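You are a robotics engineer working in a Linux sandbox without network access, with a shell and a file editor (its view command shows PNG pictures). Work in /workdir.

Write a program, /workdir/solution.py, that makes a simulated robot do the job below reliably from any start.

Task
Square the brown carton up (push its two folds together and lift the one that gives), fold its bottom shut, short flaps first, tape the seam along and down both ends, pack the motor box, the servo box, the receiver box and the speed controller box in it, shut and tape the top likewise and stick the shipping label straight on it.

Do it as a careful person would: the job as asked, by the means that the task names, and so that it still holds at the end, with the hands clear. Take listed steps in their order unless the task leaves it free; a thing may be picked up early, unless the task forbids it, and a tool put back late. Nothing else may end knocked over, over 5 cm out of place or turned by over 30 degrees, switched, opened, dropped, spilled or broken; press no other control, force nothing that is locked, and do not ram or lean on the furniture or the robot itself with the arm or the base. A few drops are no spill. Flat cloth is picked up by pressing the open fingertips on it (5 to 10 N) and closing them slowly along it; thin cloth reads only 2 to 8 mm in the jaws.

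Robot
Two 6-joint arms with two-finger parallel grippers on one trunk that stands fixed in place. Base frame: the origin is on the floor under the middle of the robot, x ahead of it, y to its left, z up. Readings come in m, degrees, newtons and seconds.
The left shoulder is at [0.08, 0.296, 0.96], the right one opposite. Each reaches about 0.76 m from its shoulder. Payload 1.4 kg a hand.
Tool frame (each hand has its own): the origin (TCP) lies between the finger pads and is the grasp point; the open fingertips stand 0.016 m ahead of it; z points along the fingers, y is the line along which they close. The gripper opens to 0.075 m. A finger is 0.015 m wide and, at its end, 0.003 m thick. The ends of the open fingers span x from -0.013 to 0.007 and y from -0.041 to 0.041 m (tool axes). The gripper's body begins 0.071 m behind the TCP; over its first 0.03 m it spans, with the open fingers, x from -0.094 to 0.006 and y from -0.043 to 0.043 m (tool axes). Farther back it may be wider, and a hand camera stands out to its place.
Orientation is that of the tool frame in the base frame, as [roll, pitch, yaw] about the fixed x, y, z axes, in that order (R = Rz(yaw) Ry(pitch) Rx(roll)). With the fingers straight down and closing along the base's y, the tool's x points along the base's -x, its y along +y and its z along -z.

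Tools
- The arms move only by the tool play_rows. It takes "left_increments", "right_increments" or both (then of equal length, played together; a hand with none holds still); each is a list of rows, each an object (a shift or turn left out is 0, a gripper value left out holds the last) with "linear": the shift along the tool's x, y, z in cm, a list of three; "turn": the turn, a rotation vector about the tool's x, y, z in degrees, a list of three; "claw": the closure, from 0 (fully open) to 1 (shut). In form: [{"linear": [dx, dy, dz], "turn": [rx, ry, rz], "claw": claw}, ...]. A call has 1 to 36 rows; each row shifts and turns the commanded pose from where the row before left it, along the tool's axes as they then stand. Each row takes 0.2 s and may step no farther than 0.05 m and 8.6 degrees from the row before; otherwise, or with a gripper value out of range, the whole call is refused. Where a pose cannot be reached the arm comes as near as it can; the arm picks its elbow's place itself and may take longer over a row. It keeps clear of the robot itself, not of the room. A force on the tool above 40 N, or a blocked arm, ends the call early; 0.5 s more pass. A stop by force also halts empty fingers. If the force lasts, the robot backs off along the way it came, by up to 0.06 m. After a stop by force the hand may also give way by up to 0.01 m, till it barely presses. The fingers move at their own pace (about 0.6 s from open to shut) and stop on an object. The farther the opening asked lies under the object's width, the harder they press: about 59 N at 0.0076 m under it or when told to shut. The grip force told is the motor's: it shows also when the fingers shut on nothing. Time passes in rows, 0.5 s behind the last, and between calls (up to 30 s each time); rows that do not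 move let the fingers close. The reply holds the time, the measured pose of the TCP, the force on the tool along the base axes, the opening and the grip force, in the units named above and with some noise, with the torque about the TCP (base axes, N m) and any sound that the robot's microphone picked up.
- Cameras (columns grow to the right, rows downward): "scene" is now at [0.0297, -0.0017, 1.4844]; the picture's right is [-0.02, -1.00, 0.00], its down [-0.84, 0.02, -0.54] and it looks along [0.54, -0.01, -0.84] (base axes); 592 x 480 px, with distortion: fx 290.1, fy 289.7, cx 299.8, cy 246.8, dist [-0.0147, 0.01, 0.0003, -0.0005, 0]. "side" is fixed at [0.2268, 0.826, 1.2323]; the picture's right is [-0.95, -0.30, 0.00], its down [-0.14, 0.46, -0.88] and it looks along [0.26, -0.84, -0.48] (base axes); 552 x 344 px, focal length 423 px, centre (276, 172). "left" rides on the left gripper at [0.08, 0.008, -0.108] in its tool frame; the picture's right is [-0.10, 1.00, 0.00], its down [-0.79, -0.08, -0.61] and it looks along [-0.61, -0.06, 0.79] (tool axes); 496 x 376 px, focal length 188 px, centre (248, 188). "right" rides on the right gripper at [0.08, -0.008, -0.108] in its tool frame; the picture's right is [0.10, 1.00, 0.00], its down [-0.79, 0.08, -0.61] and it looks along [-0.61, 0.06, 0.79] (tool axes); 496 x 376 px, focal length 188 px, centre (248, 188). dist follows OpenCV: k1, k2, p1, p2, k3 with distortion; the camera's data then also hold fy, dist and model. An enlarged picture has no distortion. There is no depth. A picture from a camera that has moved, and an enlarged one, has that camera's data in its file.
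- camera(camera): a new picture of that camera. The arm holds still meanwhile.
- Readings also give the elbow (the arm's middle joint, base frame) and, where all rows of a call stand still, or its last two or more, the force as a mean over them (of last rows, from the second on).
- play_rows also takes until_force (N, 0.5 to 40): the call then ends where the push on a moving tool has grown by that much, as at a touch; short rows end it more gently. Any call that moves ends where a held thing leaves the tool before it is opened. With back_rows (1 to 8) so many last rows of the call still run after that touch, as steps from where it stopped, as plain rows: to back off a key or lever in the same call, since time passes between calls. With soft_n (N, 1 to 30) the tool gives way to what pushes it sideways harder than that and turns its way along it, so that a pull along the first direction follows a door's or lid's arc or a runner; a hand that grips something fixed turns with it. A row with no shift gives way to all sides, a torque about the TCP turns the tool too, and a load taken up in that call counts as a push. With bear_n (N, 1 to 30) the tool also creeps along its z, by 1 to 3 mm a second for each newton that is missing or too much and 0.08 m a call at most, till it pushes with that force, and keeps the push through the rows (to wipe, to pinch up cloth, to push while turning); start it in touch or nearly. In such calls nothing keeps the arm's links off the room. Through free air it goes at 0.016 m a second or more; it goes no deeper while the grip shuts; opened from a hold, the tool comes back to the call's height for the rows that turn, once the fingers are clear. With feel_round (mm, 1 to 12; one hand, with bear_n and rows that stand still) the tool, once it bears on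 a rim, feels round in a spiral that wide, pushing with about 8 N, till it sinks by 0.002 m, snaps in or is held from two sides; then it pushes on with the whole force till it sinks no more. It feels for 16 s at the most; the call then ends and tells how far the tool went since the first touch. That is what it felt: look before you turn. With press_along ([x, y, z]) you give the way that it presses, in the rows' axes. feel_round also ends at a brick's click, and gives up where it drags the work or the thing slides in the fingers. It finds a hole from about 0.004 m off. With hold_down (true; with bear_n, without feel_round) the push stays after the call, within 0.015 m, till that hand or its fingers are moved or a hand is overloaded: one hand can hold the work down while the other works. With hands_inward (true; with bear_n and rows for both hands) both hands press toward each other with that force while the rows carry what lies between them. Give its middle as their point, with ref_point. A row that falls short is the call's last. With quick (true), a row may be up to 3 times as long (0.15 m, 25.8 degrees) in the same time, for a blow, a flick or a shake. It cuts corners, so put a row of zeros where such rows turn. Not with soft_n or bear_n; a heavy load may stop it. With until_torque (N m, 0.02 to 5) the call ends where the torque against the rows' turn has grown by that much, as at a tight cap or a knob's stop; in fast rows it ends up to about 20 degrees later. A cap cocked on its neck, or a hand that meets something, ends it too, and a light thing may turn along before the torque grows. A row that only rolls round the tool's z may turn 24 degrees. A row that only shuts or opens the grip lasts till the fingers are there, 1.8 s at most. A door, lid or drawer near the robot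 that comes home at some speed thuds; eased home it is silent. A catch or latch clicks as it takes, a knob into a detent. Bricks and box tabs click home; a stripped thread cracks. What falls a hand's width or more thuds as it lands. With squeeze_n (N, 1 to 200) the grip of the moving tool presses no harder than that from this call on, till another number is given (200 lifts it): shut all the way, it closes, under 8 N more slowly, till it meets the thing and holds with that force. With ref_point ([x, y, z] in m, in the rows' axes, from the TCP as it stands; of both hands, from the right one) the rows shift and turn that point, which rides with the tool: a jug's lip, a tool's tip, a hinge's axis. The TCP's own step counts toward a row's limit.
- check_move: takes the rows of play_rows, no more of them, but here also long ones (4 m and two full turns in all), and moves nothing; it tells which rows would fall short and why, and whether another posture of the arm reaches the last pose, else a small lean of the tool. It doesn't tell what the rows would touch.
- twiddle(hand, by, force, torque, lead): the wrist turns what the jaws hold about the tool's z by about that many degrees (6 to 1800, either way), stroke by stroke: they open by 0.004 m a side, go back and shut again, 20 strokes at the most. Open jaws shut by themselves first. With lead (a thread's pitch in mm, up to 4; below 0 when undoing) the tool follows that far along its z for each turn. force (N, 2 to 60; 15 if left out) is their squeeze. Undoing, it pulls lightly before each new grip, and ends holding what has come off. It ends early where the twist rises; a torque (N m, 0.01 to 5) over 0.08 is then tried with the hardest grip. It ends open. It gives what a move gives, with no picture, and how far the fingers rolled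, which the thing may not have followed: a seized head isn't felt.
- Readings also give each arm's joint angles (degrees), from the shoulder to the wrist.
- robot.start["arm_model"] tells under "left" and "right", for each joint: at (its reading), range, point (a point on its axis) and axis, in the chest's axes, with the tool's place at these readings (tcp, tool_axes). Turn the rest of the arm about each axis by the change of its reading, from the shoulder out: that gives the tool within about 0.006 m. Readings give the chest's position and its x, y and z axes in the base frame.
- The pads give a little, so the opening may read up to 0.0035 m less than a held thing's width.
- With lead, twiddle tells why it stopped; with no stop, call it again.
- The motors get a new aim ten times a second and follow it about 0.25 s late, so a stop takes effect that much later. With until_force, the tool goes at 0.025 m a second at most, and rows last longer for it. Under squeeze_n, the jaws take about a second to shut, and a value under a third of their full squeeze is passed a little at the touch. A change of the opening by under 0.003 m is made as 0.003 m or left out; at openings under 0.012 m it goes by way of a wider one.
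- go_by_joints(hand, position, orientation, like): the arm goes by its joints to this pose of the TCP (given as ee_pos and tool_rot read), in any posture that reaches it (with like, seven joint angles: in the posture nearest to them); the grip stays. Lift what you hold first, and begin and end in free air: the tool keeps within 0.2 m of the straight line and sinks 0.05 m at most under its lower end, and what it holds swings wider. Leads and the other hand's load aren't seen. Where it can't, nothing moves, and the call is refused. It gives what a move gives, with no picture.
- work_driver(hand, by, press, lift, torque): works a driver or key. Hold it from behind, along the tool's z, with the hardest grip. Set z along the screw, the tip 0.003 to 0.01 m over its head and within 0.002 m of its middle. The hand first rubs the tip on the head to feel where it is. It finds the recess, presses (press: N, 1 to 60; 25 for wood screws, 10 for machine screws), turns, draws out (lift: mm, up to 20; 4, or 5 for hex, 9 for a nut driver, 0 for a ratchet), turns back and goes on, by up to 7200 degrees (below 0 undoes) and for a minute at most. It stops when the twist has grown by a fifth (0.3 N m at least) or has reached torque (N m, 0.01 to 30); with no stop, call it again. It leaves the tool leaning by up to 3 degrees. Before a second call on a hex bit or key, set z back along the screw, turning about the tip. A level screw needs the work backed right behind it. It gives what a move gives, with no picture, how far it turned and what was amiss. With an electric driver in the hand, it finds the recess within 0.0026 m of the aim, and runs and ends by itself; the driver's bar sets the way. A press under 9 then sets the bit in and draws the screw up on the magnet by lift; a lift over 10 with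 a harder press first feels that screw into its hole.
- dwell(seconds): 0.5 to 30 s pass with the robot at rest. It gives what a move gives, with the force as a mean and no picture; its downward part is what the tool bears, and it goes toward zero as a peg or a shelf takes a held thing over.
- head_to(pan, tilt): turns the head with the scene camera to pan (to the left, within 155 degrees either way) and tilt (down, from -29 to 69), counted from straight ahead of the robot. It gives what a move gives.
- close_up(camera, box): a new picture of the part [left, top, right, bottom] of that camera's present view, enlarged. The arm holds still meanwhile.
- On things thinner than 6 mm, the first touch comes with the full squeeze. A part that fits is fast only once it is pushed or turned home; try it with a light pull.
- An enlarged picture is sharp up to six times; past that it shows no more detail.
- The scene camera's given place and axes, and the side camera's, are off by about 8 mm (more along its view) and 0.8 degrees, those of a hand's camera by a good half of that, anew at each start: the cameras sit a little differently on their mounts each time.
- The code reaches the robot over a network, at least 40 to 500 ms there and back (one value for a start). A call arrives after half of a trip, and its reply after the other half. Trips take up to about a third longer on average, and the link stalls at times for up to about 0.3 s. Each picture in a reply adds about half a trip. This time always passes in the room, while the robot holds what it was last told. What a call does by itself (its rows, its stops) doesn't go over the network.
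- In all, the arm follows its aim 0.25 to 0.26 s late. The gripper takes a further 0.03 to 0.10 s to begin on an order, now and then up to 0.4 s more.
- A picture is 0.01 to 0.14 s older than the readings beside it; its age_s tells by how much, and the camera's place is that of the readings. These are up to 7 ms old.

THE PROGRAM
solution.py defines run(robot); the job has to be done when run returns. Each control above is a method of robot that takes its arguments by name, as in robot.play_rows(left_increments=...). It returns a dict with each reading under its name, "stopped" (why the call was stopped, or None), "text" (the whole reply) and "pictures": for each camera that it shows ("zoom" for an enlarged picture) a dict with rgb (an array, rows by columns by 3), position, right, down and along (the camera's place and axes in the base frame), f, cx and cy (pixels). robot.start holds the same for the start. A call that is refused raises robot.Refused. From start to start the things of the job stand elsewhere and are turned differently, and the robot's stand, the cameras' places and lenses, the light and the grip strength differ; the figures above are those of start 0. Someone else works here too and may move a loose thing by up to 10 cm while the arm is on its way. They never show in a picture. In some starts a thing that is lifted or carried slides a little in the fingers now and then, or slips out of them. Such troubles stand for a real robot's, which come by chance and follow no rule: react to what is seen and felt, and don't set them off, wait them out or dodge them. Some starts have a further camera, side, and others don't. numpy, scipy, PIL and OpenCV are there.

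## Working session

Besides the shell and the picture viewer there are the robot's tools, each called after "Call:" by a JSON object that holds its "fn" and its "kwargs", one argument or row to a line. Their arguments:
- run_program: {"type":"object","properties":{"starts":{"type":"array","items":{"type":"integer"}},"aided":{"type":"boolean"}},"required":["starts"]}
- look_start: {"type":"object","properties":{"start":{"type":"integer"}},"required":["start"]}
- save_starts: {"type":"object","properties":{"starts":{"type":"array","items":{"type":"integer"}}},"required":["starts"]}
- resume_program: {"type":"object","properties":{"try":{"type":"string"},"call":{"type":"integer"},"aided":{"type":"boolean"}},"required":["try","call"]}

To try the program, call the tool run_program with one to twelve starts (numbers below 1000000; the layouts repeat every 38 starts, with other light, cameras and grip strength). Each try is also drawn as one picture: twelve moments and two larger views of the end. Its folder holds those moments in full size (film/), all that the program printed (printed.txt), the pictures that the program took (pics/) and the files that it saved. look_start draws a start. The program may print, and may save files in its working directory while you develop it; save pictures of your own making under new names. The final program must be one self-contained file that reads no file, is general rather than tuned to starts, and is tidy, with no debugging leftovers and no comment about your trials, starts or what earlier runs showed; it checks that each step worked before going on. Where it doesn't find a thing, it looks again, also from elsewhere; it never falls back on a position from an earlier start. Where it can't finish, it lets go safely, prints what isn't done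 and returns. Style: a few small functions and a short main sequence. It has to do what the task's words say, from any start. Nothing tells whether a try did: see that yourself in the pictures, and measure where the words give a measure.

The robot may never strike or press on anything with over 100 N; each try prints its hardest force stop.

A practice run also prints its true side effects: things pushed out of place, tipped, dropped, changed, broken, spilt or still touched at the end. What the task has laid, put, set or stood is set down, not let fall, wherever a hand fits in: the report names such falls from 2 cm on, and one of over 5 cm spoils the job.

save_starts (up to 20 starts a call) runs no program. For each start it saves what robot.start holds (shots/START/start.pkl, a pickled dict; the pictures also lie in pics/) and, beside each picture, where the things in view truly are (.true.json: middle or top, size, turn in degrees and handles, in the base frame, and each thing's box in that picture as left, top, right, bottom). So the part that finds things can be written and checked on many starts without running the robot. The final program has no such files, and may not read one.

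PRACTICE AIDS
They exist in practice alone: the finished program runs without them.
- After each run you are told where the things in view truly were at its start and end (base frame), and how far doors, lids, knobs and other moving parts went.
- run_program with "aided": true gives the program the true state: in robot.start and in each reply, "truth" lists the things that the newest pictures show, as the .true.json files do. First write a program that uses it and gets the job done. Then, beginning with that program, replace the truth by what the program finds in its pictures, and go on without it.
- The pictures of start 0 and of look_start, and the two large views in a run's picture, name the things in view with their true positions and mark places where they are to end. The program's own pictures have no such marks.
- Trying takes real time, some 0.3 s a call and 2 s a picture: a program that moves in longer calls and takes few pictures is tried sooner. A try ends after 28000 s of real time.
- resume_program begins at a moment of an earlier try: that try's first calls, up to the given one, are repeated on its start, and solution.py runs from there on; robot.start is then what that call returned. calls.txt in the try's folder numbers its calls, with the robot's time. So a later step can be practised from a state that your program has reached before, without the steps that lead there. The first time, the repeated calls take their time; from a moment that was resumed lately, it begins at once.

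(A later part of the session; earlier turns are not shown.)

```bash
cd /workdir; cat src/fold.py
```

```text
def stance(rig, height=TABLE):
    """The carton's middle at a height, the direction of its seam and the level direction to the right of that."""
    s = rot(Z, rig.carton[2]) @ X
    return vec(*rig.carton[:2], height), s, np.cross(s, Z)


def expect(rig, place=None, yaw=None, roll=None, angles={}):
    """Notes how the carton should stand after a move. angles: new values of shear and flaps by their index."""
    x = rig.carton.copy()
    x[:2], x[2] = x[:2] if place is None else place[:2], x[2] if yaw is None else yaw
    x[list(angles)] = list(angles.values())
    note_carton(rig, x, rig.roll if roll is None else roll)


def come_to_carton(rig, poses, openings={}):
    """Takes one or both hands to poses near the carton, and makes sure that it is still there."""
    for hand in sorted(poses, reverse=True):
        rig.travel(hand, poses[hand], opening=openings.get(hand, 0))
    before = rig.carton
    if follow_carton(rig, 0.11) > 0.012:
        raise Trouble("the carton has been moved")
    note_carton(rig, before, rig.roll)


def drag_flat(rig, goal):
    """Slides the flat carton toward a goal under two fingertips, as upright as the reach allows, lest they dig in."""
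    start = rig.carton

    def tip(hand, part, height=0.0, force=0 * Z):
        x = start + part * (goal - start)
        place = vec(*x[:2], TABLE + 0.009 + height) + rot(Z, x[2] - start[2]) @ spots[hand]
        return loaded(hand, at(place, leaning(180 - splay * SIDE[hand], tilt, 0)), force)
    found = []
    for (splay, tilt), near, shift, turn in itertools.product(((0, 10), (0, 20), (20, 30), (45, 38)), (0, 0.03, 0.06), (0, -0.04, 0.04), (0, -20, 20)):
        spots = {hand: vec(-near, shift, 0) + 0.085 * SIDE[hand] * rot(Z, turn) @ Y for hand in HANDS}
        if (np.abs(np.array(list(spots.values())) @ rot(Z, start[2]))[:, :2] < (0.16, 0.11)).all():
            room = 0.012
            for part in (0, 0.35, 0.7, 1):
                balls = [rig.balls(hand, rig.joints(hand, tip(hand, part)), 0) for hand in HANDS]
                room = min(room, clearance(balls[0], [], balls[1][0])[0] / 2, *[rig.ease(hand, [tip(hand, part), tip(hand, part, 0.04)], 0, ["table", "carton", OTHER[hand]]) for hand in HANDS])
                found += [(room + 0.01 * part - tilt / 9000 - near / 90, spots, splay, tilt, part)] * (part > 0)
    _, spots, splay, tilt, part = max(found, key=lambda f: f[0])
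    come_to_carton(rig, {hand: tip(hand, 0, 0.04) for hand in HANDS})
    pull = {hand: 6 * unit(tip(hand, part)[0] - tip(hand, 0)[0] + 1e-6) - 8 * Z for hand in HANDS}
    ways = {hand: [tip(hand, 0, 0.008), tip(hand, 0, 0, -8 * Z), *[tip(hand, t * part, 0, pull[hand]) for t in np.linspace(0.1, 1, 7)],
                   tip(hand, part, 0, -4 * Z), tip(hand, part, 0.04)] for hand in HANDS}
    end = start + part * (goal - start)
    expect(rig, end, end[2])
    must(rig, ways, step=0.012)


def lay_straight(rig):
    def straight():
        x = find_carton(rig)
        return np.abs(x[:2] - goal[:2]).max() < 0.025 and abs(x[2] - 90) < 8 and squaring_room(rig, x) > min(0.003, squaring_room(rig, goal) - 0.015)
    goal = flat_goal(rig)
    persist(rig, straight, lambda: drag_flat(rig, goal), "the flat carton does not come to lie straight", 6)


def fold_tips(x, off, height=0.0):
    """Poses of the shut fingertips so far outside the flat carton's two folds."""
    axes = rot(Z, x[2] - 90)
    return {hand: at(vec(*x[:2], TABLE + 0.002 + height) + SIDE[hand] * (0.18 + off) * axes[:, 1], axes @ rot(Z, swing) @ rot(X, tilt) @ DOWN)
            for hand, swing, tilt in (("left", 10, -40), ("right", 0, 53))}


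def push_folds(rig, higher):
    """Pushes the two folds together, lifts the right one, and leads it on past square so that the creases take a set."""
    middle, s, n = stance(rig)
    level, stop = rot(Z, rig.carton[2] - 90) @ DOWN, fold_tips(rig.carton, 0)["left"][1]
    off = {"left": 0.007, "right": 0.02}
    come_to_carton(rig, {hand: fold_tips(rig.carton, off[hand], 0.035)[hand] for hand in HANDS})
    must(rig, {hand: [fold_tips(rig.carton, off[hand], height)[hand] for height in (0.008, -0.004)] for hand in HANDS}, step=0.005)
    floor = {hand: rig.tip(hand)[2] + 0.00013 * rig.force(hand)[2] for hand in HANDS}
    anchor = vec(*rig.tip("left")[:2], floor["left"])

    def left(force):
        return loaded("left", at(anchor, stop), -force * unit(0.6 * s + Z))

    def right(angle, tilt, lift, force, beyond=0.0):
        place = anchor - (0.21 + 0.15 * cosd(angle) + beyond) * s + (0.15 * sind(angle) + floor["right"] - floor["left"] + lift) * Z
        return loaded("right", at(place, rot(n, tilt) @ level), force)

    def pushing(*steps):
        return {"left": [left(6 + 0.5 * push) for _, push, _, _ in steps],
                "right": [right(angle, tilt, lift, push * unit((0.21 + 0.15 * cosd(angle)) * s - (0.15 * sind(angle) + lift) * Z)) for angle, push, tilt, lift in steps]}
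    # the fold gives only to a fingertip that meets it between its two layers
    lift = higher
    for beyond in (0.027, 0.019, 0.012, 0.005):
        must(rig, {"left": [left(8)], "right": [right(0, 53, lift, 0 * Z, beyond)]})
        lift += 0.8 * (floor["right"] + higher - rig.tip("right")[2])
    must(rig, {"right": [right(0, 53, lift, 0 * Z, -0.003)]}, step=0.004)
    expect(rig, middle + 0.07 * s, angles={3: 85})
    must(rig, pushing((2, 8, 53, 0.001), (2, 16, 53, 0.016), (5, 20, 55, 0.026), (15, 17, 55, 0.021), (30, 11, 55, 0.016), (45, 7, 55, 0.016)), step=0.008)
    if not rig.move(pushing((60, 5, 55, 0.011), (75, 4, 50, 0.006), (90, 4, 45, 0.001), (100, 4, 40, -0.002)), step=0.008, until_force=22):
        rig.move({"right": [right(angle, 53, 0.016, 0 * Z) for angle in (60, 45, 30, 15)] + [right(0, 53, 0.01, 0 * Z, 0.03)]}, step=0.012)
        expect(rig, middle, angles={3: 2})
        raise Trouble("the fold has not given")
    must(rig, {"right": [right(100, 35, 0.002, 3 * s - 8 * Z, 0.006)]}, step=0.004)
    must(rig, {"left": [at(anchor + 0.02 * s + 0.03 * Z, stop), at(anchor + 0.06 * s + 0.1 * Z, rot(n, 10) @ stop)]})
    park(rig, ["left"])
    must(rig, {"right": [right(angle, 35, 0.002, 3 * s - 8 * Z, 0.006) for angle in (110, 120, 130, 142)]}, step=0.008)
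    rig.reply = rig.robot.dwell(seconds=15)
    must(rig, {"right": [right(angle, 35, 0.005, -8 * Z, 0.006) for angle in range(140, 79, -10)] + [right(80, 35, 0.04, 0 * Z, 0.02)]}, step=0.012)


def rack(rig, last):
    """Leads the upper wall over to an angle under one fingertip, holds it there and lets it come back."""
    middle, s, _ = stance(rig)
    first = rig.carton[3]

    def top(angle, height=0.0, force=0 * Z):
        place = middle + (0.075 * cosd(first) + 0.04 - 0.15 * cosd(angle)) * s + (0.15 * sind(angle) + 0.007 + height) * Z
        return loaded("left", at(place, leaning(160, 20, 0)), force)
    rig.travel("left", top(first, 0.04), opening=0)
    must(rig, {"left": [top(angle, 0, 2 * np.sign(last - first) * s - 8 * Z) for angle in np.linspace(first, last, 9)]}, step=0.008)
    rig.reply = rig.robot.dwell(seconds=15)
    must(rig, {"left": [top(angle, 0.002, -8 * Z) for angle in np.linspace(last, 88, 8)] + [top(88, 0.04)]}, step=0.01)


def square_up(rig):
    heights, angles = itertools.cycle((0.006, 0.0045, 0.0075)), itertools.chain([112], itertools.count(146, 4))

    def act():
        if rig.carton[3] < 8:
            lay_straight(rig)
            push_folds(rig, next(heights))
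        else:
            rack(rig, min(next(angles), 160))
    persist(rig, lambda: find_carton(rig, [(3, np.arange(2, 110, 2))])[3] > 83, act, "the carton does not square up", 6)


def wall_tip(hand, place, yaw, off=0.0, force=0.0):
    """A shut fingertip at an end wall. The right hand turns along, or the finger's flank would meet the wall."""
    out, swing = SIDE[hand] * rot(Z, yaw) @ X, (yaw - 90) * (hand == "right")
    return loaded(hand, at(place + (0.1126 + off) * out, leaning(105 * SIDE[hand] + swing / 2, 45, 20 + swing)), -force * out)


def carry(rig, way, goal, roll):
    """Takes the carton by its end walls between two fingertips, on which it can turn, and leads them through places and yaws."""
    def tips(*steps):
        return {hand: [up(wall_tip(hand, *where, off, force), max(off - 0.015, 0)) for where, off, force in steps] for hand in HANDS}
    # till its bottom is taped, the carton shears under a firm pinch
    pinch = 15 if rig.carton[4:6].min() > 85 else 10
    come_to_carton(rig, first_of(tips((way[0], 0.032, 0))))
    must(rig, tips((way[0], 0.012, 0), (way[0], -0.002, 0), (way[0], 0, pinch)), step=0.006)
    must(rig, tips((way[1], 0, pinch)), step=0.005)
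    if np.linalg.norm(rig.tip("left") - rig.tip("right")) > 0.203:
        expect(rig, goal, way[-1][1], roll)
    else:
        way = way[:1] * 3
    must(rig, tips(*[(where, 0, pinch) for where in way[2:]], (way[-1], 0, 0), (way[-1], 0.025, 0)), step=0.012)


def slide_way(start, yaw, goal, goal_yaw):
    return [(start + (vec(*goal[:2], start[2]) - start) * t, yaw + (goal_yaw - yaw) * t) for t in np.linspace(0, 1, 7)]


def move_carton(rig, goal, yaw, slack=0.012, twist=4):
    """Slides and turns the standing carton to a place."""
    def there():
        x = find_carton(rig)
        return np.linalg.norm(x[:2] - goal) < slack and abs(x[2] - yaw) < twist

    def act():
        carry(rig, slide_way(stance(rig, HINGE[rig.roll] - 0.025)[0], rig.carton[2], goal, yaw), goal, rig.roll)
    persist(rig, there, act, "the carton does not come to its place")


def tip_over(rig, goal):
    """Rolls the carton a quarter turn away from the robot, over its far edge, and slides it to a place."""
    near, high, depth, tall = {90: (0.055, 0.155, 0.0785, 0.1265), 180: (0.035, 0.0865, 0.0525, 0.0785)}[rig.roll]
    middle, s, n = stance(rig, TABLE + high)
    back, foot = near + depth, max(0.33, rig.edges[0] + 0.03)
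    way = [(middle - near * n, rig.carton[2])]
    if abs(rig.carton[2] - 90) > 15:
        way = slide_way(*way[0], vec(foot + 0.01, goal[1]), 90)
    (start, yaw), balance = way[-1], np.degrees(np.arctan2(back, high))
    arc = [vec(foot + high * sind(t) - back * cosd(t), goal[1], TABLE + high * cosd(t) + back * sind(t))
           for t in np.r_[np.linspace(0, balance, 5)[1:], np.linspace(balance, 90, 5)[1:]]]
    way += [(vec(*(start + (arc[3] - start) * t)[:2], p[2] + 0.008 * t), yaw + (90 - yaw) * t) for t, p in zip((0.08, 0.38, 0.7, 1), arc)]
    # the edge may have stayed behind, so the arc runs out wide
    way += [(p + 0.009 * k * X, 90) for k, p in enumerate(arc[4:])] + [(arc[-1] + vec(0.03, 0, -0.005), 90), (vec(goal[0] + high - tall, goal[1], arc[-1][2] - 0.002), 90)]
    carry(rig, way, goal, rig.roll + 90)


def flap_way(rig, goal, hand, splay, pitch):
    """Poses at the lying carton's upper long flap as it rolls onto its far end. The hand turns along from the given pitch on."""
    middle, s, n = stance(rig)
    foot, way = middle + 0.126 * n, []
    grip = -0.23 * n - 0.075 * cosd(rig.carton[3]) * s + (0.005 + 0.15 * sind(rig.carton[3])) * Z
    for roll in (0, pitch / 2, *np.linspace(pitch, 90, 7)):
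        part = max(roll - pitch, 0) / (90 - pitch)
        turn = rot(Z, part * (90 - rig.carton[2]))
        place = foot + part * (vec(goal[0] - 0.0785, goal[1], TABLE) - foot) + 0.014 * (part > 0) * Z + turn @ rot(s, roll) @ grip
        way.append((place, turn @ rot(s, max(roll, pitch)) @ frame(cosd(splay) * n - sind(splay) * SIDE[hand] * s, x=SIDE[hand] * s)))
    return [drawn_back(way[0], 0.06), *way, up(way[-1], -0.012)]


def raise_by_flap(rig, goal):
    """Lifts the lying carton's near end on one finger till its flap can be gripped, and stands it on its far end."""
    if rig.carton[3] < 73:
        square_up(rig)
    ways = [(hand, flap_way(rig, goal, hand, splay, pitch), pitch) for hand in HANDS for splay in (45, 30) for pitch in (28, 36, 44)]
    hand, way, _ = max(ways, key=lambda w: min(rig.ease(*w[:2], 0.04, ["carton"]), 0.018) - w[2] / 1500)
    come_to_carton(rig, {hand: way[0]}, {hand: 0.04})
    must(rig, {hand: way[1:4]}, step=0.012)
    rig.grip(hand, 0)
    expect(rig, goal, 90, 90)
    must(rig, {hand: way[4:]}, step=0.015, turn=4)
    rig.grip(hand, 0.04)
    must(rig, {hand: [drawn_back(way[-1], 0.07)]})


def roll_to(rig, roll, goal):
    def there():
        find_carton(rig, rolls=[roll - 90, roll])
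        return rig.roll == roll
    persist(rig, there, lambda: (tip_over if rig.roll else raise_by_flap)(rig, goal), "the carton does not tip over")


def unshear(rig):
    """Takes the standing carton by its two short flaps, and sets them square to its sides."""
    def grips(*steps):
        return {hand: [at(place + height * Z + 0.1068 * SIDE[hand] * rot(Z, yaw) @ X, rot(Z, yaw + skew - 90) @ rot(Y, -30) @ DOWN)
                       for place, yaw, skew, height in steps] for hand in HANDS}
    now = stance(rig, HINGE[90] + 0.025)[0], rig.carton[2], rig.carton[3] - 90
    goal = vec(*rolling_place(rig), now[0][2]), 90
    come_to_carton(rig, first_of(grips((*now, 0.07))), {hand: OPEN for hand in HANDS})
    must(rig, grips((*now, 0)), step=0.015)
    must(rig, grips((*now, 0)), claw=1)
    expect(rig, *goal, angles={3: 90, 6: 0, 7: 0})
    must(rig, grips((*now, 0.006), (*goal, -now[2] / 3, 0.006)), step=0.01, turn=3)
    rig.reply = rig.robot.dwell(seconds=5)
    must(rig, grips((*goal, 0, 0.006), (*goal, 0, 0.001)), step=0.005, turn=3)
    must(rig, grips((*goal, 0, 0.001)), claw=0.5)
    must(rig, grips((*goal, 0, 0.07)), step=0.02)


def set_square(rig):
    """Sees to it that the open carton stands square and straight before the robot."""
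    def square():
        x = find_carton(rig)
        return abs(x[3] - 90) < 5 and abs(x[2] - 90) < 12 and np.linalg.norm(x[:2] - rolling_place(rig)) < 0.03
    if rig.roll == 90 and rig.carton[6:8].max() < 45:
        persist(rig, square, lambda: unshear(rig), "the carton does not stay square")
    else:
        move_carton(rig, rolling_place(rig) if rig.roll == 90 else packing_place(rig), 90, 0.03, 12)


def stand_up(rig):
    roll_to(rig, 90, rolling_place(rig))
    set_square(rig)


def flap_spot(hinge, inward, angle, radius, off):
    """A place so far along a flap that is folded in by an angle, and so far off its outer face."""
    return hinge + radius * (sind(angle) * inward + cosd(angle) * Z) + off * (sind(angle) * Z - cosd(angle) * inward)


def short_tips(rig, *steps):
    """Poses of both hands' open fingers at the short flaps. steps: angle, lean, radius and distance from the flap."""
    top, s, _ = stance(rig, HINGE[rig.roll] - 0.0035)
    return {hand: [at(flap_spot(top - 0.105 * inward, inward, angle, radius, off), frame(inward * sind(lean) - Z * cosd(lean), x=-inward))
                   for angle, lean, radius, off in steps] for hand in HANDS for inward in [-SIDE[hand] * s]}


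def first_of(ways):
    return {hand: way[0] for hand, way in ways.items()}


def upper_flaps(rig, kind):
    """The indices of the upper pair of long (0) or short (2) flaps among the carton's values."""
    return [(4 if rig.roll == 90 else 8) + kind + k for k in (0, 1)]


def flap_angles(rig, kind, low, high):
    return find_carton(rig, [(k, np.arange(low, high, 3.0)) for k in upper_flaps(rig, kind)])[upper_flaps(rig, kind)]


def expect_flaps(rig, kind, angle):
    expect(rig, angles=dict.fromkeys(upper_flaps(rig, kind), angle))


def fold_short_flaps(rig):
    """Folds both short flaps in, far past level, and holds them there till they stay about level."""
    def act():
        set_square(rig)
        least = rig.carton[upper_flaps(rig, 2)].min()
        under = [(-80, 40, 0.115, 0.01), (-80, 40, 0.075, 0.01), (-70, 40, 0.065, 0.012)] if least < -25 else [(least, 40, 0.066, 0.03)]
        fold = [(angle, 40, 0.058, 0.006) for angle in (-45, -20, 0, 20, 45, 70, 90) if angle > least - 6]
        over = [(110, 40, 0.058), (125, 36, 0.055)] + ([(150, 28, 0.05), (158, 18, 0.05)] if rig.roll == 90 else [(140, 30, 0.05), (152, 24, 0.05)])
        come_to_carton(rig, first_of(short_tips(rig, *under)), {hand: OPEN for hand in HANDS})
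        must(rig, short_tips(rig, *under, *fold[:1]), step=0.02)
        expect_flaps(rig, 2, 86)
        must(rig, short_tips(rig, *fold[1:]), step=0.013)
        if min(rig.force(hand)[2] for hand in HANDS) > 14:
            expect_flaps(rig, 2, 20)
            raise Trouble("the short flaps jam")
        must(rig, short_tips(rig, *[(*step, 0.006) for step in over]), step=0.015)
        rig.reply = rig.robot.dwell(seconds=15)
        must(rig, short_tips(rig, *[(*step, 0.012) for step in over[::-1]], (90, 40, 0.058, 0.012), (65, 40, 0.058, 0.012), (30, 40, 0.07, 0.04)), step=0.02)
    persist(rig, lambda: flap_angles(rig, 2, -75, 110).min() > 72, act, "the short flaps do not stay down", 3)


def spread_short_flaps(rig):
    """Bends the short top flaps outward, so that a hand can get in."""
    def act():
        least = rig.carton[10:].max()
        inside = short_tips(rig, (least, 40, 0.058, -0.034))
        come_to_carton(rig, {hand: up(way[0], 0.035) for hand, way in inside.items()}, {hand: OPEN for hand in HANDS})
        steps = [(angle, 40, 0.058, off) for angle, off in ((0, -0.022), (-20, -0.014), (-40, -0.008), (-60, -0.005), (-80, -0.005), (-100, -0.005), (-112, -0.005))]
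        must(rig, {hand: inside[hand] + way for hand, way in short_tips(rig, *[step for step in steps if step[0] < least + 10]).items()}, step=0.015)
        expect_flaps(rig, 2, -62)
        rig.reply = rig.robot.dwell(seconds=3)
        must(rig, short_tips(rig, *[(angle, 40, 0.058, -0.008) for angle in (-100, -80, -60)], (-55, 40, 0.058, -0.04)), step=0.02)
    persist(rig, lambda: flap_angles(rig, 2, -90, 30).max() < -48, act, "the top flaps do not stay open", 3)


def spread_long_flaps(rig):
    """Bends the long top flaps a little outward, so that the short ones will pass. Flanks push their edges, since tips may dig in."""
    def flanks(*steps):
        top, s, n = stance(rig, HINGE[rig.roll])
        hands = (("left", -n, frame(0.15 * n - 0.42 * s - 0.9 * Z, x=-rot(Z, -25) @ n), vec(-0.022, 0, -0.005)),
                 ("right", n, rot(s, -25) @ frame(s * sind(40) - Z * cosd(40), x=-s), vec(0, 0.008, -0.02)))
        return {hand: [loaded(hand, at(flap_spot(top - 0.0768 * inward, inward, angle, radius, off), R, point), -push * inward, point)
                       for angle, radius, off, push in steps] for hand, inward, R, point in hands}

    def act():
        come_to_carton(rig, first_of(flanks((0, 0.13, -0.02, 0))))
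        must(rig, flanks((0, 0.075, -0.02, 0), (0, 0.075, 0, 0), (-10, 0.075, 0, 5), (-23, 0.075, 0, 7)), step=0.01)
        expect_flaps(rig, 0, -12)
        rig.reply = rig.robot.dwell(seconds=3)
        must(rig, flanks((-10, 0.075, 0, 0), (0, 0.08, -0.015, 0), (0, 0.13, -0.02, 0)), step=0.015)
    persist(rig, lambda: flap_angles(rig, 0, -36, 20).max() < -2, act, "the long top flaps do not stay open", 3)


def long_tip(rig, hand, angle, radius=0.061, off=0.004, push=0.0, down=0.0):
    """A hand's aim at its long flap: the left with one open finger, the right with the shut ones."""
    top, s, n = stance(rig, HINGE[rig.roll])
    inward, lean = SIDE[hand] * n, rot(Z, -120) @ s
    R = frame(n * sind(25) - Z * cosd(25), x=-s) if hand == "left" else frame(-lean * sind(55) - Z * cosd(55), x=lean)
    point = TIP + 0.039 * np.sign(R[:, 1] @ n) * (hand == "left") * Y
    return loaded(hand, at(flap_spot(top - 0.0768 * inward, inward, angle, radius, off), R, point), push * inward - down * Z, point)


def crease_long_flaps(rig):
    """Folds each long flap down while the other hand steadies the carton. They spring back about half way."""
    tip = functools.partial(long_tip, rig)
    arc = ((8, 3.5, 0), (24, 5.5, 1), (40, 5, 3), (58, 3, 4.5), (75, 1.5, 6))
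    first = min(0, *rig.carton[upper_flaps(rig, 0)])
    come_to_carton(rig, {hand: tip(hand, first, 0.07, 0.038 + first / 2000) for hand in HANDS}, {"left": OPEN})
    must(rig, {hand: [tip(hand, first, radius, 0.02), tip(hand, 0, radius)] for hand, radius in (("left", 0.061), ("right", 0.028))}, step=0.02)
    expect_flaps(rig, 0, 55)
    must(rig, {"left": [tip("left", angle, push=push, down=down) for angle, push, down in arc] + [tip("left", 90, 0.066, down=10)],
               "right": [tip("right", 0, 0.028, push=push) for _, push, _ in arc] + [tip("right", 0, 0.028)]}, step=0.006)
    must(rig, {"right": [tip("right", 0, 0.028, 0.012), tip("right", 0, off=0.012), tip("right", 0)]}, step=0.02)
    must(rig, {"right": [tip("right", angle, push=push, down=down) for angle, push, down in arc] + [tip("right", 90, 0.056, down=7)],
               "left": [tip("left", 90, 0.066, push=push, down=10) for _, push, _ in arc] + [tip("left", 90, 0.066, down=7)]}, step=0.008)
    rig.reply = rig.robot.dwell(seconds=10)
    must(rig, {hand: [up(rig.pose(hand), 0.075)] for hand in HANDS})


def fold_long_flaps(rig):
    def act():
        move_carton(rig, rig.station, rig.seam)
        crease_long_flaps(rig)
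    persist(rig, lambda: flap_angles(rig, 0, -30, 90).min() > 38, act, "the long flaps do not fold")
```

```bash
cd /workdir; cat src/tape.py; cat src/steps.py
```

```text
# the grip for taping, with the hand's camera toward the roll
TAPING = rot(Y, -10) @ rot(Z, 180)


def gun_grip(gun, grip=TAPING):
    """The hand's pose on the gun's handle, in a grip given as its turn against the gun."""
    roller, axes = gun
    return roller + axes @ vec(-0.21, 0.033, -0.004), axes @ grip @ DOWN


def in_hand(points, grip=TAPING):
    """Points of the gun in the axes of the hand that holds it."""
    p, R = gun_grip((np.zeros(3), LEVEL), grip)
    return (points - p) @ R


def gun_ease(rig, guns, grip):
    return rig.ease("left", [up(gun_grip(gun, grip), height) for gun in guns for height in (0.01, 0.1)], 0.06, ["tape gun", "right", "table"])


def moving_grip(rig, *guns):
    """The grip with the most room at all these places of the gun."""
    return max([rot(Y, -lean) for lean in range(0, 51, 5)] + [TAPING], key=lambda grip: min(gun_ease(rig, guns, grip), 0.03))


def gun_balls(grip=TAPING):
    return np.column_stack([in_hand(GUN_BALLS[:, :3], grip), GUN_BALLS[:, 3]])


def take_gun(rig, grip):
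    park(rig, ["left"])
    gun = find(rig, "tape gun")
    rig.travel("left", up(gun_grip(gun, grip), 0.07), opening=0.06)
    gun = spot_handle(rig.picture("left"), gun)
    if gun is None:
        raise Trouble("the tape gun has been moved")
    pose = gun_grip(gun, grip)
    pick_up(rig, "left", "tape gun", pose, gun_balls(grip), 0.021, FULL)
    rig.home = rig.home or gun
    rig.weight["left"] = 4.0, in_hand(vec(-0.125, 0.04, 0), grip)
    must(rig, {"left": [up(pose, 0.1)]}, step=0.02)


def put_gun(rig, gun, grip):
    set_down(rig, "left", gun_grip(gun, grip))
    note(rig, "tape gun", gun)


def gun_rests(rig, home):
    """Places for the gun at which the hand can take it either way round, the handiest first."""
    front, _, left = rig.edges
    others = rig.things["feeder"] + rig.things["card"] + [(vec(*rig.station, TABLE), LEVEL, vec(0.3, 0.2, 0.1))]
    others += [block for name in BOXES for block in rig.things.get(name, ())]
    for spot, turn in itertools.product(table_spots(rig, vec(0.36, 0.42), 0.05), (0, -10, 10)):
        axes = rot(Z, heading(spot - vec(0.06, 0.3, 0)) + 85 + turn)
        gun = spot + 0.029 * Z - axes @ vec(-0.21, 0.033, 0), axes
        hub = gun[0] + axes @ HUB_PLACE
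        if hub[0] > front + 0.065 and hub[1] < left - 0.09 and clearance(np.column_stack([gun[0] + GUN_BALLS[:, :3] @ axes.T, GUN_BALLS[:, 3]]), others) > 0.015:
            if gun_ease(rig, [gun], TAPING) > 0.02 and gun_ease(rig, [gun, home], moving_grip(rig, gun, home)) > 0.004:
                yield gun


def move_gun(rig, goal, slack):
    def there():
        park(rig)
        roller, axes = find(rig, "tape gun")
        return np.linalg.norm(roller - goal[0] + (axes - goal[1]) @ HUB_PLACE) < slack and np.linalg.norm(turn_of(axes.T @ goal[1])) < 10

    def act():
        grip = moving_grip(rig, rig.seen["tape gun"], goal)
        take_gun(rig, grip)
        put_gun(rig, goal, grip)
    persist(rig, there, act, "the tape gun does not come to its place")


def ready_gun(rig):
    """Lays the gun across, so that the hand can take it in the turned grip."""
    park(rig)
    rig.rest = next(gun_rests(rig, find(rig, "tape gun")), None)
    if rig.rest is None:
        raise Trouble("there is no room to turn the tape gun")
    move_gun(rig, rig.rest, 0.03)


def return_gun(rig):
    if rig.home:
        move_gun(rig, rig.home, 0.03)


def holding(rig, height, down=0.0, back=0.0, dip=0.0):
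    """The right hand's aim with its open fingers on both long flaps, near the far end. dip: how far the left finger is turned down."""
    top, s, n = stance(rig, HINGE[rig.roll] + 0.007)
    lean = rot(Z, -122) @ s
    R = frame(-Z * cosd(70) - lean * sind(70), x=lean) @ rot(Z, -dip)
    return loaded("right", at(top + 0.058 * s - 0.008 * n + height * Z, R), -down * Z - back * s)


def hold_flaps(rig):
    """Presses the long flaps shut, the left one first, lest a fingertip get under it."""
    rig.travel("right", holding(rig, 0.085, dip=12), opening=OPEN)
    expect_flaps(rig, 0, 90)
    must(rig, {"right": [holding(rig, 0.06, dip=12), holding(rig, 0.03, 4, dip=12), holding(rig, 0.012, 7, dip=10), holding(rig, 0.003, 10), holding(rig, 0, 15, 4)]}, step=0.02)
    follow_carton(rig, 0.03)


def roller_at(rig, along, height, tilt, ahead=0.0, down=0.0):
    """The left hand's aim for the gun's roller at a place by the seam, pushing ahead and down."""
    top, s, n = stance(rig, HINGE[rig.roll] + 0.002)
    nose = -Z * cosd(tilt) - s * sind(tilt)
    gun = top + along * s + height * Z, np.column_stack([nose, np.cross(nose, n), -n])
    return loaded("left", gun_grip(gun), ahead * s - down * Z, in_hand(np.zeros(3)))


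def taping_room(rig, place, yaw):
    """The least room that the carton, the arms and the gun would have while taping at a place."""
    trial, fixed, rooms = copy.copy(rig), FIXED + rig.things["feeder"] + rig.things["card"], []
    for trial.roll in HINGE:
        trial.carton = np.r_[place, yaw, 90, np.zeros(8)]
        points = (-0.15, -0.02, -8), (-0.14, -0.04, -8), (-0.118, 0.022, -8), (0.135, -0.008, 55), (0.118, -0.06, 55), (0.16, -0.06, 35)
        left = np.array([joints_for("left", *roller_at(trial, *point)) for point in points])
        right = np.array([joints_for("right", *pose) for pose in (holding(trial, 0), holding(trial, 0.085), long_tip(trial, "right", 0, 0.07, 0.038))])
        balls, (middle, s, n) = arm_balls("left", left, 0.02, gun_balls()), stance(trial, TABLE + 0.05)
        rooms += [clearance(balls, fixed).min(), clearance(balls[:3], [], arm_balls("right", right, OPEN)[0]).min() - 0.015, 2 * leeway(left), 2 * leeway(right),
                  clearance(np.r_[middle, 0.12][None], fixed)]
    return min(rooms)


def choose_station(rig):
    """Settles where the carton stands while it is shut and taped, and the heading of its seam."""
    near = rolling_place(rig)[0]
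    trials = [(vec(x, y), yaw) for x in np.arange(near, max(near, 0.44) + 0.011, 0.01) for y in np.arange(0, 0.11, 0.02) for yaw in range(24, 46, 3)]
    rig.station, rig.seam = max(trials, key=lambda trial: taping_room(rig, *trial))


def roller_place(rig):
    """Where the roller is: along the seam, across it and over it."""
    (p, R), (top, s, n) = rig.pose("left"), stance(rig, HINGE[rig.roll] + 0.002)
    return (p + R @ in_hand(np.zeros(3)) - top) @ np.column_stack([s, n, Z])


def roll_tape(rig, shift, *legs):
    """Leads the roller along legs of way points, shifted along and across the seam, and steers it back onto the seam after each."""
    _, s, n = stance(rig)
    for leg in legs:
        rig.move({"left": [(p + shift[0] * s + shift[1] * n, R) for p, R in [roller_at(rig, *point) for point in leg]]}, step=0.009, turn=5)
        shift[1] -= np.clip(0.7 * roller_place(rig)[1], -0.008, 0.008)


def clamp(rig, back, height, ahead=0.0, down=0.0):
    """The right hand's aim with one finger on the taped seam and the other behind the near end wall."""
    top, s, n = stance(rig, HINGE[rig.roll] + 0.002)
    R = frame(s * sind(30) - Z * cosd(30), x=n)
    point = TIP + 0.039 * np.sign(R[:, 1] @ s) * Y
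    return loaded("right", at(top - (0.0464 + back) * s + height * Z, R, point), ahead * s - down * Z, point)


def start_strip(rig, shift):
    """Rolls the tape up the near end and onto the held flaps, and takes the holding hand away. Tells whether it has taken."""
    p, R = roller_at(rig, -0.15, -0.02, -8)
    rig.travel("left", (p - 0.05 * stance(rig)[2], R))
    must(rig, {"left": [(p, R)]}, step=0.015)
    rig.heard = ""
    roll_tape(rig, shift, [(-0.14, -0.04, -8)], [(-0.116, -0.04, -8, 5)])
    shift[0] = np.clip(roller_place(rig)[0] + 0.12, -0.01, 0.025)
    # the strip breaks if the roller leaves the wall short of the edge, or comes down far beyond it
    roll_tape(rig, shift, [(-0.12, -0.04, -8, 5.5), (-0.12, -0.025, -8, 6.5), (-0.12, -0.004, -8, 6.5)],
              [(-0.12, 0.004, -8, 4.5), (-0.12, 0.012, -8, 3), (-0.114, 0.024, -8, 1), (-0.096, 0.024, -6)])
    for height in (0.034, 0.044):
        if roller_place(rig)[0] < shift[0] - 0.107:
            roll_tape(rig, shift, [(-0.092, height, -6)])
    roll_tape(rig, shift, [(-0.094, 0.012, -6, 0, 2)])
    if roller_place(rig)[0] < shift[0] - 0.106:
        return False
    roll_tape(rig, shift, [(-0.091, 0.012, -6, 0, 9.5)], [(-0.063, 0.012, -2, 0, 9.5)])
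    p, R = holding(rig, 0.05)
    must(rig, {"right": [(p, R), (p + 0.015 * Z + 0.11 * stance(rig)[2], R)]})
    return rig.heard.count("rip") > 2 and "snap" not in rig.heard


def lay_strip(rig, shift):
    """Rolls the tape along the seam till the roller drops over the far edge, while the right hand keeps the carton from sliding."""
    roll_tape(rig, shift, [(-0.005, 0.012, 8, 0, 9.5)], [(0.055, 0.012, 25, 0, 8)])
    follow_carton(rig, 0.03)
    rig.travel("right", clamp(rig, 0.02, 0.03))
    rig.move({"right": [clamp(rig, 0.01, 0.005), clamp(rig, 0, 0, 0, 10)]}, step=0.01)
    roll_tape(rig, shift, [(0.075, 0.012, 38, 0, 5), (0.085, 0.012, 47, 0, 2)])
    edge, _, level = roller_place(rig)
    for along in np.arange(0.112, 0.16, 0.006):
        roll_tape(rig, shift, [(along, level - 0.022, 49)])
        ahead, _, height = roller_place(rig)
        if height < level - 0.013:
            break
        if height > level - 0.005:
            edge = ahead
    shift[0] = np.clip(edge + 0.019, ahead - 0.02, ahead - 0.002) - 0.12


def end_strip(rig, shift):
    """Rolls the tape down the far end, where the blade cuts it as the gun is tilted."""
    rig.move({"right": [clamp(rig, 0, 0, 4, 10)]})
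    rig.heard = ""
    roll_tape(rig, shift, [(0.12, -0.012, 52), (0.12, -0.012, 52, -5)])
    for _ in range(2):
        if "rip" not in rig.heard:
            shift[0] -= 0.005
            roll_tape(rig, shift, [(0.12, -0.012, 52, -5)])
    roll_tape(rig, shift, [(0.12, -0.03, 54, -5), (0.12, -0.061, 55, -5)])
    for tilt in (45, 35, 28, 21):
        if "snap" not in rig.heard:
            roll_tape(rig, shift, [(0.12, -0.061, tilt, -5)])
    roll_tape(rig, shift, [(0.125, -0.06, 38), (0.145, -0.055, 38)])
    rig.move({"right": [clamp(rig, 0, 0, 0, 5), clamp(rig, 0.01, 0.03), clamp(rig, 0.03, 0.06)]})


def run_tape(rig):
    move_gun(rig, rig.rest, 0.04)
    if bare_seam(rig) > 7:
        fold_long_flaps(rig)
    move_carton(rig, rig.station, rig.seam)
    take_gun(rig, TAPING)
    if follow_carton(rig, 0.11) > 0.012:
        raise Trouble("the carton has been moved")
    hold_flaps(rig)
    shift = np.zeros(2)
    if start_strip(rig, shift):
        lay_strip(rig, shift)
        end_strip(rig, shift)
    else:
        rig.move({"left": [up(rig.pose("left"), 0.03), roller_at(rig, -0.15, 0.04, -8)]}, step=0.02)
        rig.move({"right": [up(rig.pose("right"), 0.07)]})
        expect_flaps(rig, 0, 55)
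    park(rig, ["right"])
    put_gun(rig, rig.rest, TAPING)


def bare_spots(rig, pic, line):
    """At how many places of a line the colour is neither fuller nor glossier than that of the card on either side."""
    def colour(aside):
        u, v = np.clip(project(pic, line + np.multiply.outer((-aside, aside), stance(rig)[2])[:, None]).astype(int), 0, np.array(pic["shown"].shape[::-1]) - 1).T
        return colours(pic["rgb"])[1:, v, u]
    return ((1, 2) @ np.maximum(colour(0.005).min(axis=2) - colour(0.04).max(axis=2), 0) < 0.11).sum()


def tail(rig, end):
    """Places down the near (-1) or the far (1) end of the carton that the tape should cover."""
    top, s, _ = stance(rig, HINGE[rig.roll] + 0.002)
    return [top + 0.109 * end * s - depth * Z for depth in (0.012, 0.018, 0.024)]


def bare_seam(rig):
    """At how many of fifteen places along the seam and down the near end the head sees no tape."""
    find_carton(rig)
    top, s, _ = stance(rig, HINGE[rig.roll] + 0.002)
    return bare_spots(rig, rig.picture("scene", top, 0.2), [top + along * s for along in np.linspace(-0.095, 0.095, 12)] + tail(rig, -1))


def far_end_picture(rig):
    """The end that the head cannot see, through the left hand's open fingers."""
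    top, s, _ = stance(rig, HINGE[rig.roll])

    def view(turn, tilt):
        way = rig.carton[2] + turn
        return top + 0.11 * s + 0.085 * rot(Z, way) @ X + 0.065 * Z, leaning(180, tilt, way + 180)
    turn, tilt = max(itertools.product(range(30, 61, 5), range(0, 41, 10)), key=lambda v: min(rig.ease("left", [view(*v)], OPEN), 0.025) - (v[0] + v[1]) / 1e4)
    rig.travel("left", view(turn, tilt), opening=OPEN)
    return rig.picture("left", top + 0.11 * s, 0.1)


def taped(rig):
    """Whether the tape shows along the seam and down both ends."""
    return bare_seam(rig) <= 1 and bare_spots(rig, far_end_picture(rig), tail(rig, 1)) <= 1


def tape_seam(rig):
    persist(rig, lambda: taped(rig), lambda: run_tape(rig), "the tape does not hold", 5)


def turn_upright(rig):
    roll_to(rig, 180, rolling_place(rig) + (0.03, 0))
    roll_to(rig, 270, packing_place(rig))
    move_carton(rig, packing_place(rig), 90)


def packing_place(rig):
    return vec(max(0.38, rig.edges[0] + 0.065), 0.0)


def slot_grip(name):
    """The lean and the offset with which a box is held for its place in the carton."""
    _, where, along = SLOTS[name]
    return 6 + 150 * (where + along), along, 0


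def slot_way(rig, name, shift=0.0):
    """The right hand's poses from over the carton down to a box's place in it."""
    floor, s, n = stance(rig, TABLE + 0.0075)
    (lane, where, _), (lean, along, _), half = SLOTS[name], slot_grip(name), rig.seen[name][2]
    poses = []
    for height, out, extra in ((0.19, 1, 18 - lean), (0.12, 1, (18 - lean) / 4), (0.075, 1, 0), (0.048, 0.15, 0), (0.004, 0, 0)):
        axes = rot(Z, rig.carton[2]) @ rot(X, -9 if lane > 0 else 7 * (1 - out)) @ rot(Y, -extra)
        middle = floor + (half[2] + height) * Z + (lane + out * (0.008 - 0.75 * lane)) * n + (where + shift - out * (where + along - 0.015) * (out == 1 or where > 0)) * s
        poses.append(box_grip((middle, axes, half), lean, along))
    return poses


def in_carton(rig, name):
    """Whether the right hand's camera sees a box of this colour in the carton."""
    floor, s, n = stance(rig, TABLE + 0.02)
    rig.travel("right", slot_way(rig, name)[0])
    pic = rig.picture("right", floor, 0.16)
    inside = covered(pic, project(pic, floor + CUBE * (0.103, 0.073, 0.015) @ np.array([s, n, Z])))
    return (coloured(pic, *BOXES[name][1]) & inside).sum() * pixel_size(pic, floor) ** 2 > 0.0006


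def pack_box(rig, name):
    def grip(block):
        return best_grip(rig, "right", name, block, [slot_grip(name)])
    flap_angles(rig, 2, -90, 30)
    for _ in range(2):
        if not grip(find(rig, name)):
            shift_box(rig, name, [("right", vec(0.36, -0.34), grip)])
            park(rig)
    if not grip(rig.seen[name]):
        raise Trouble("the %s cannot be taken" % name)
    take_box(rig, "right", name, *grip(rig.seen[name]))
    rig.travel("right", slot_way(rig, name)[0])
    slide = check_hold(rig, "right", name, *slot_grip(name)[:2], 0.013)
    way = slot_way(rig, name, -slide)
    must(rig, {"right": way[1:-1]}, step=0.015)
    for shift in (0, -0.008, 0.008):
        over, place = slot_way(rig, name, shift - slide)[-2:]
        rig.move({"right": [over]})
        rig.move({"right": [place]}, step=0.01, until_force=14)
        if rig.pose("right")[0][2] < place[0][2] + 0.008:
            break
    release(rig, "right", 0.011)
    rig.move({"right": way[-2::-1]}, step=0.025)


def pack(rig):
    for name in SLOTS:
        persist(rig, lambda: in_carton(rig, name), lambda: pack_box(rig, name), "the %s does not get into the carton" % name)


def get_ready(rig):
    persist(rig, lambda: rig.ready, lambda: calibrate(rig), "the things on the table are not to be found", 2)


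def wind_up(rig):
    """Lets go of everything, puts the tape gun back and takes the hands away, as far as that can be done."""
    for step in (let_go, return_gun, park):
        try:
            step(rig)
        except Trouble as trouble:
            print("Not tidied up, since %s." % trouble)


JOB = {"find the things and make room": (get_ready, clear_table),
       "square the carton up": (lay_straight, square_up, stand_up),
       "shut and tape the bottom": (fold_short_flaps, ready_gun, fold_long_flaps, tape_seam),
       "pack the four boxes": (turn_upright, spread_short_flaps, spread_long_flaps, pack),
       "shut and tape the top": (fold_short_flaps, fold_long_flaps, tape_seam, return_gun),
       "stick the label on": (label_carton,)}


def run(robot):
    rig, left = Rig(robot), list(JOB)
    try:
        for steps in JOB.values():
            for step in steps:
                step(rig)
            left.pop(0)
        print("The carton is packed, taped and labelled.")
    except Exception as trouble:
        print("Stopped, since %s. Not done: %s." % (trouble, "; ".join(left)))
        wind_up(rig)
```

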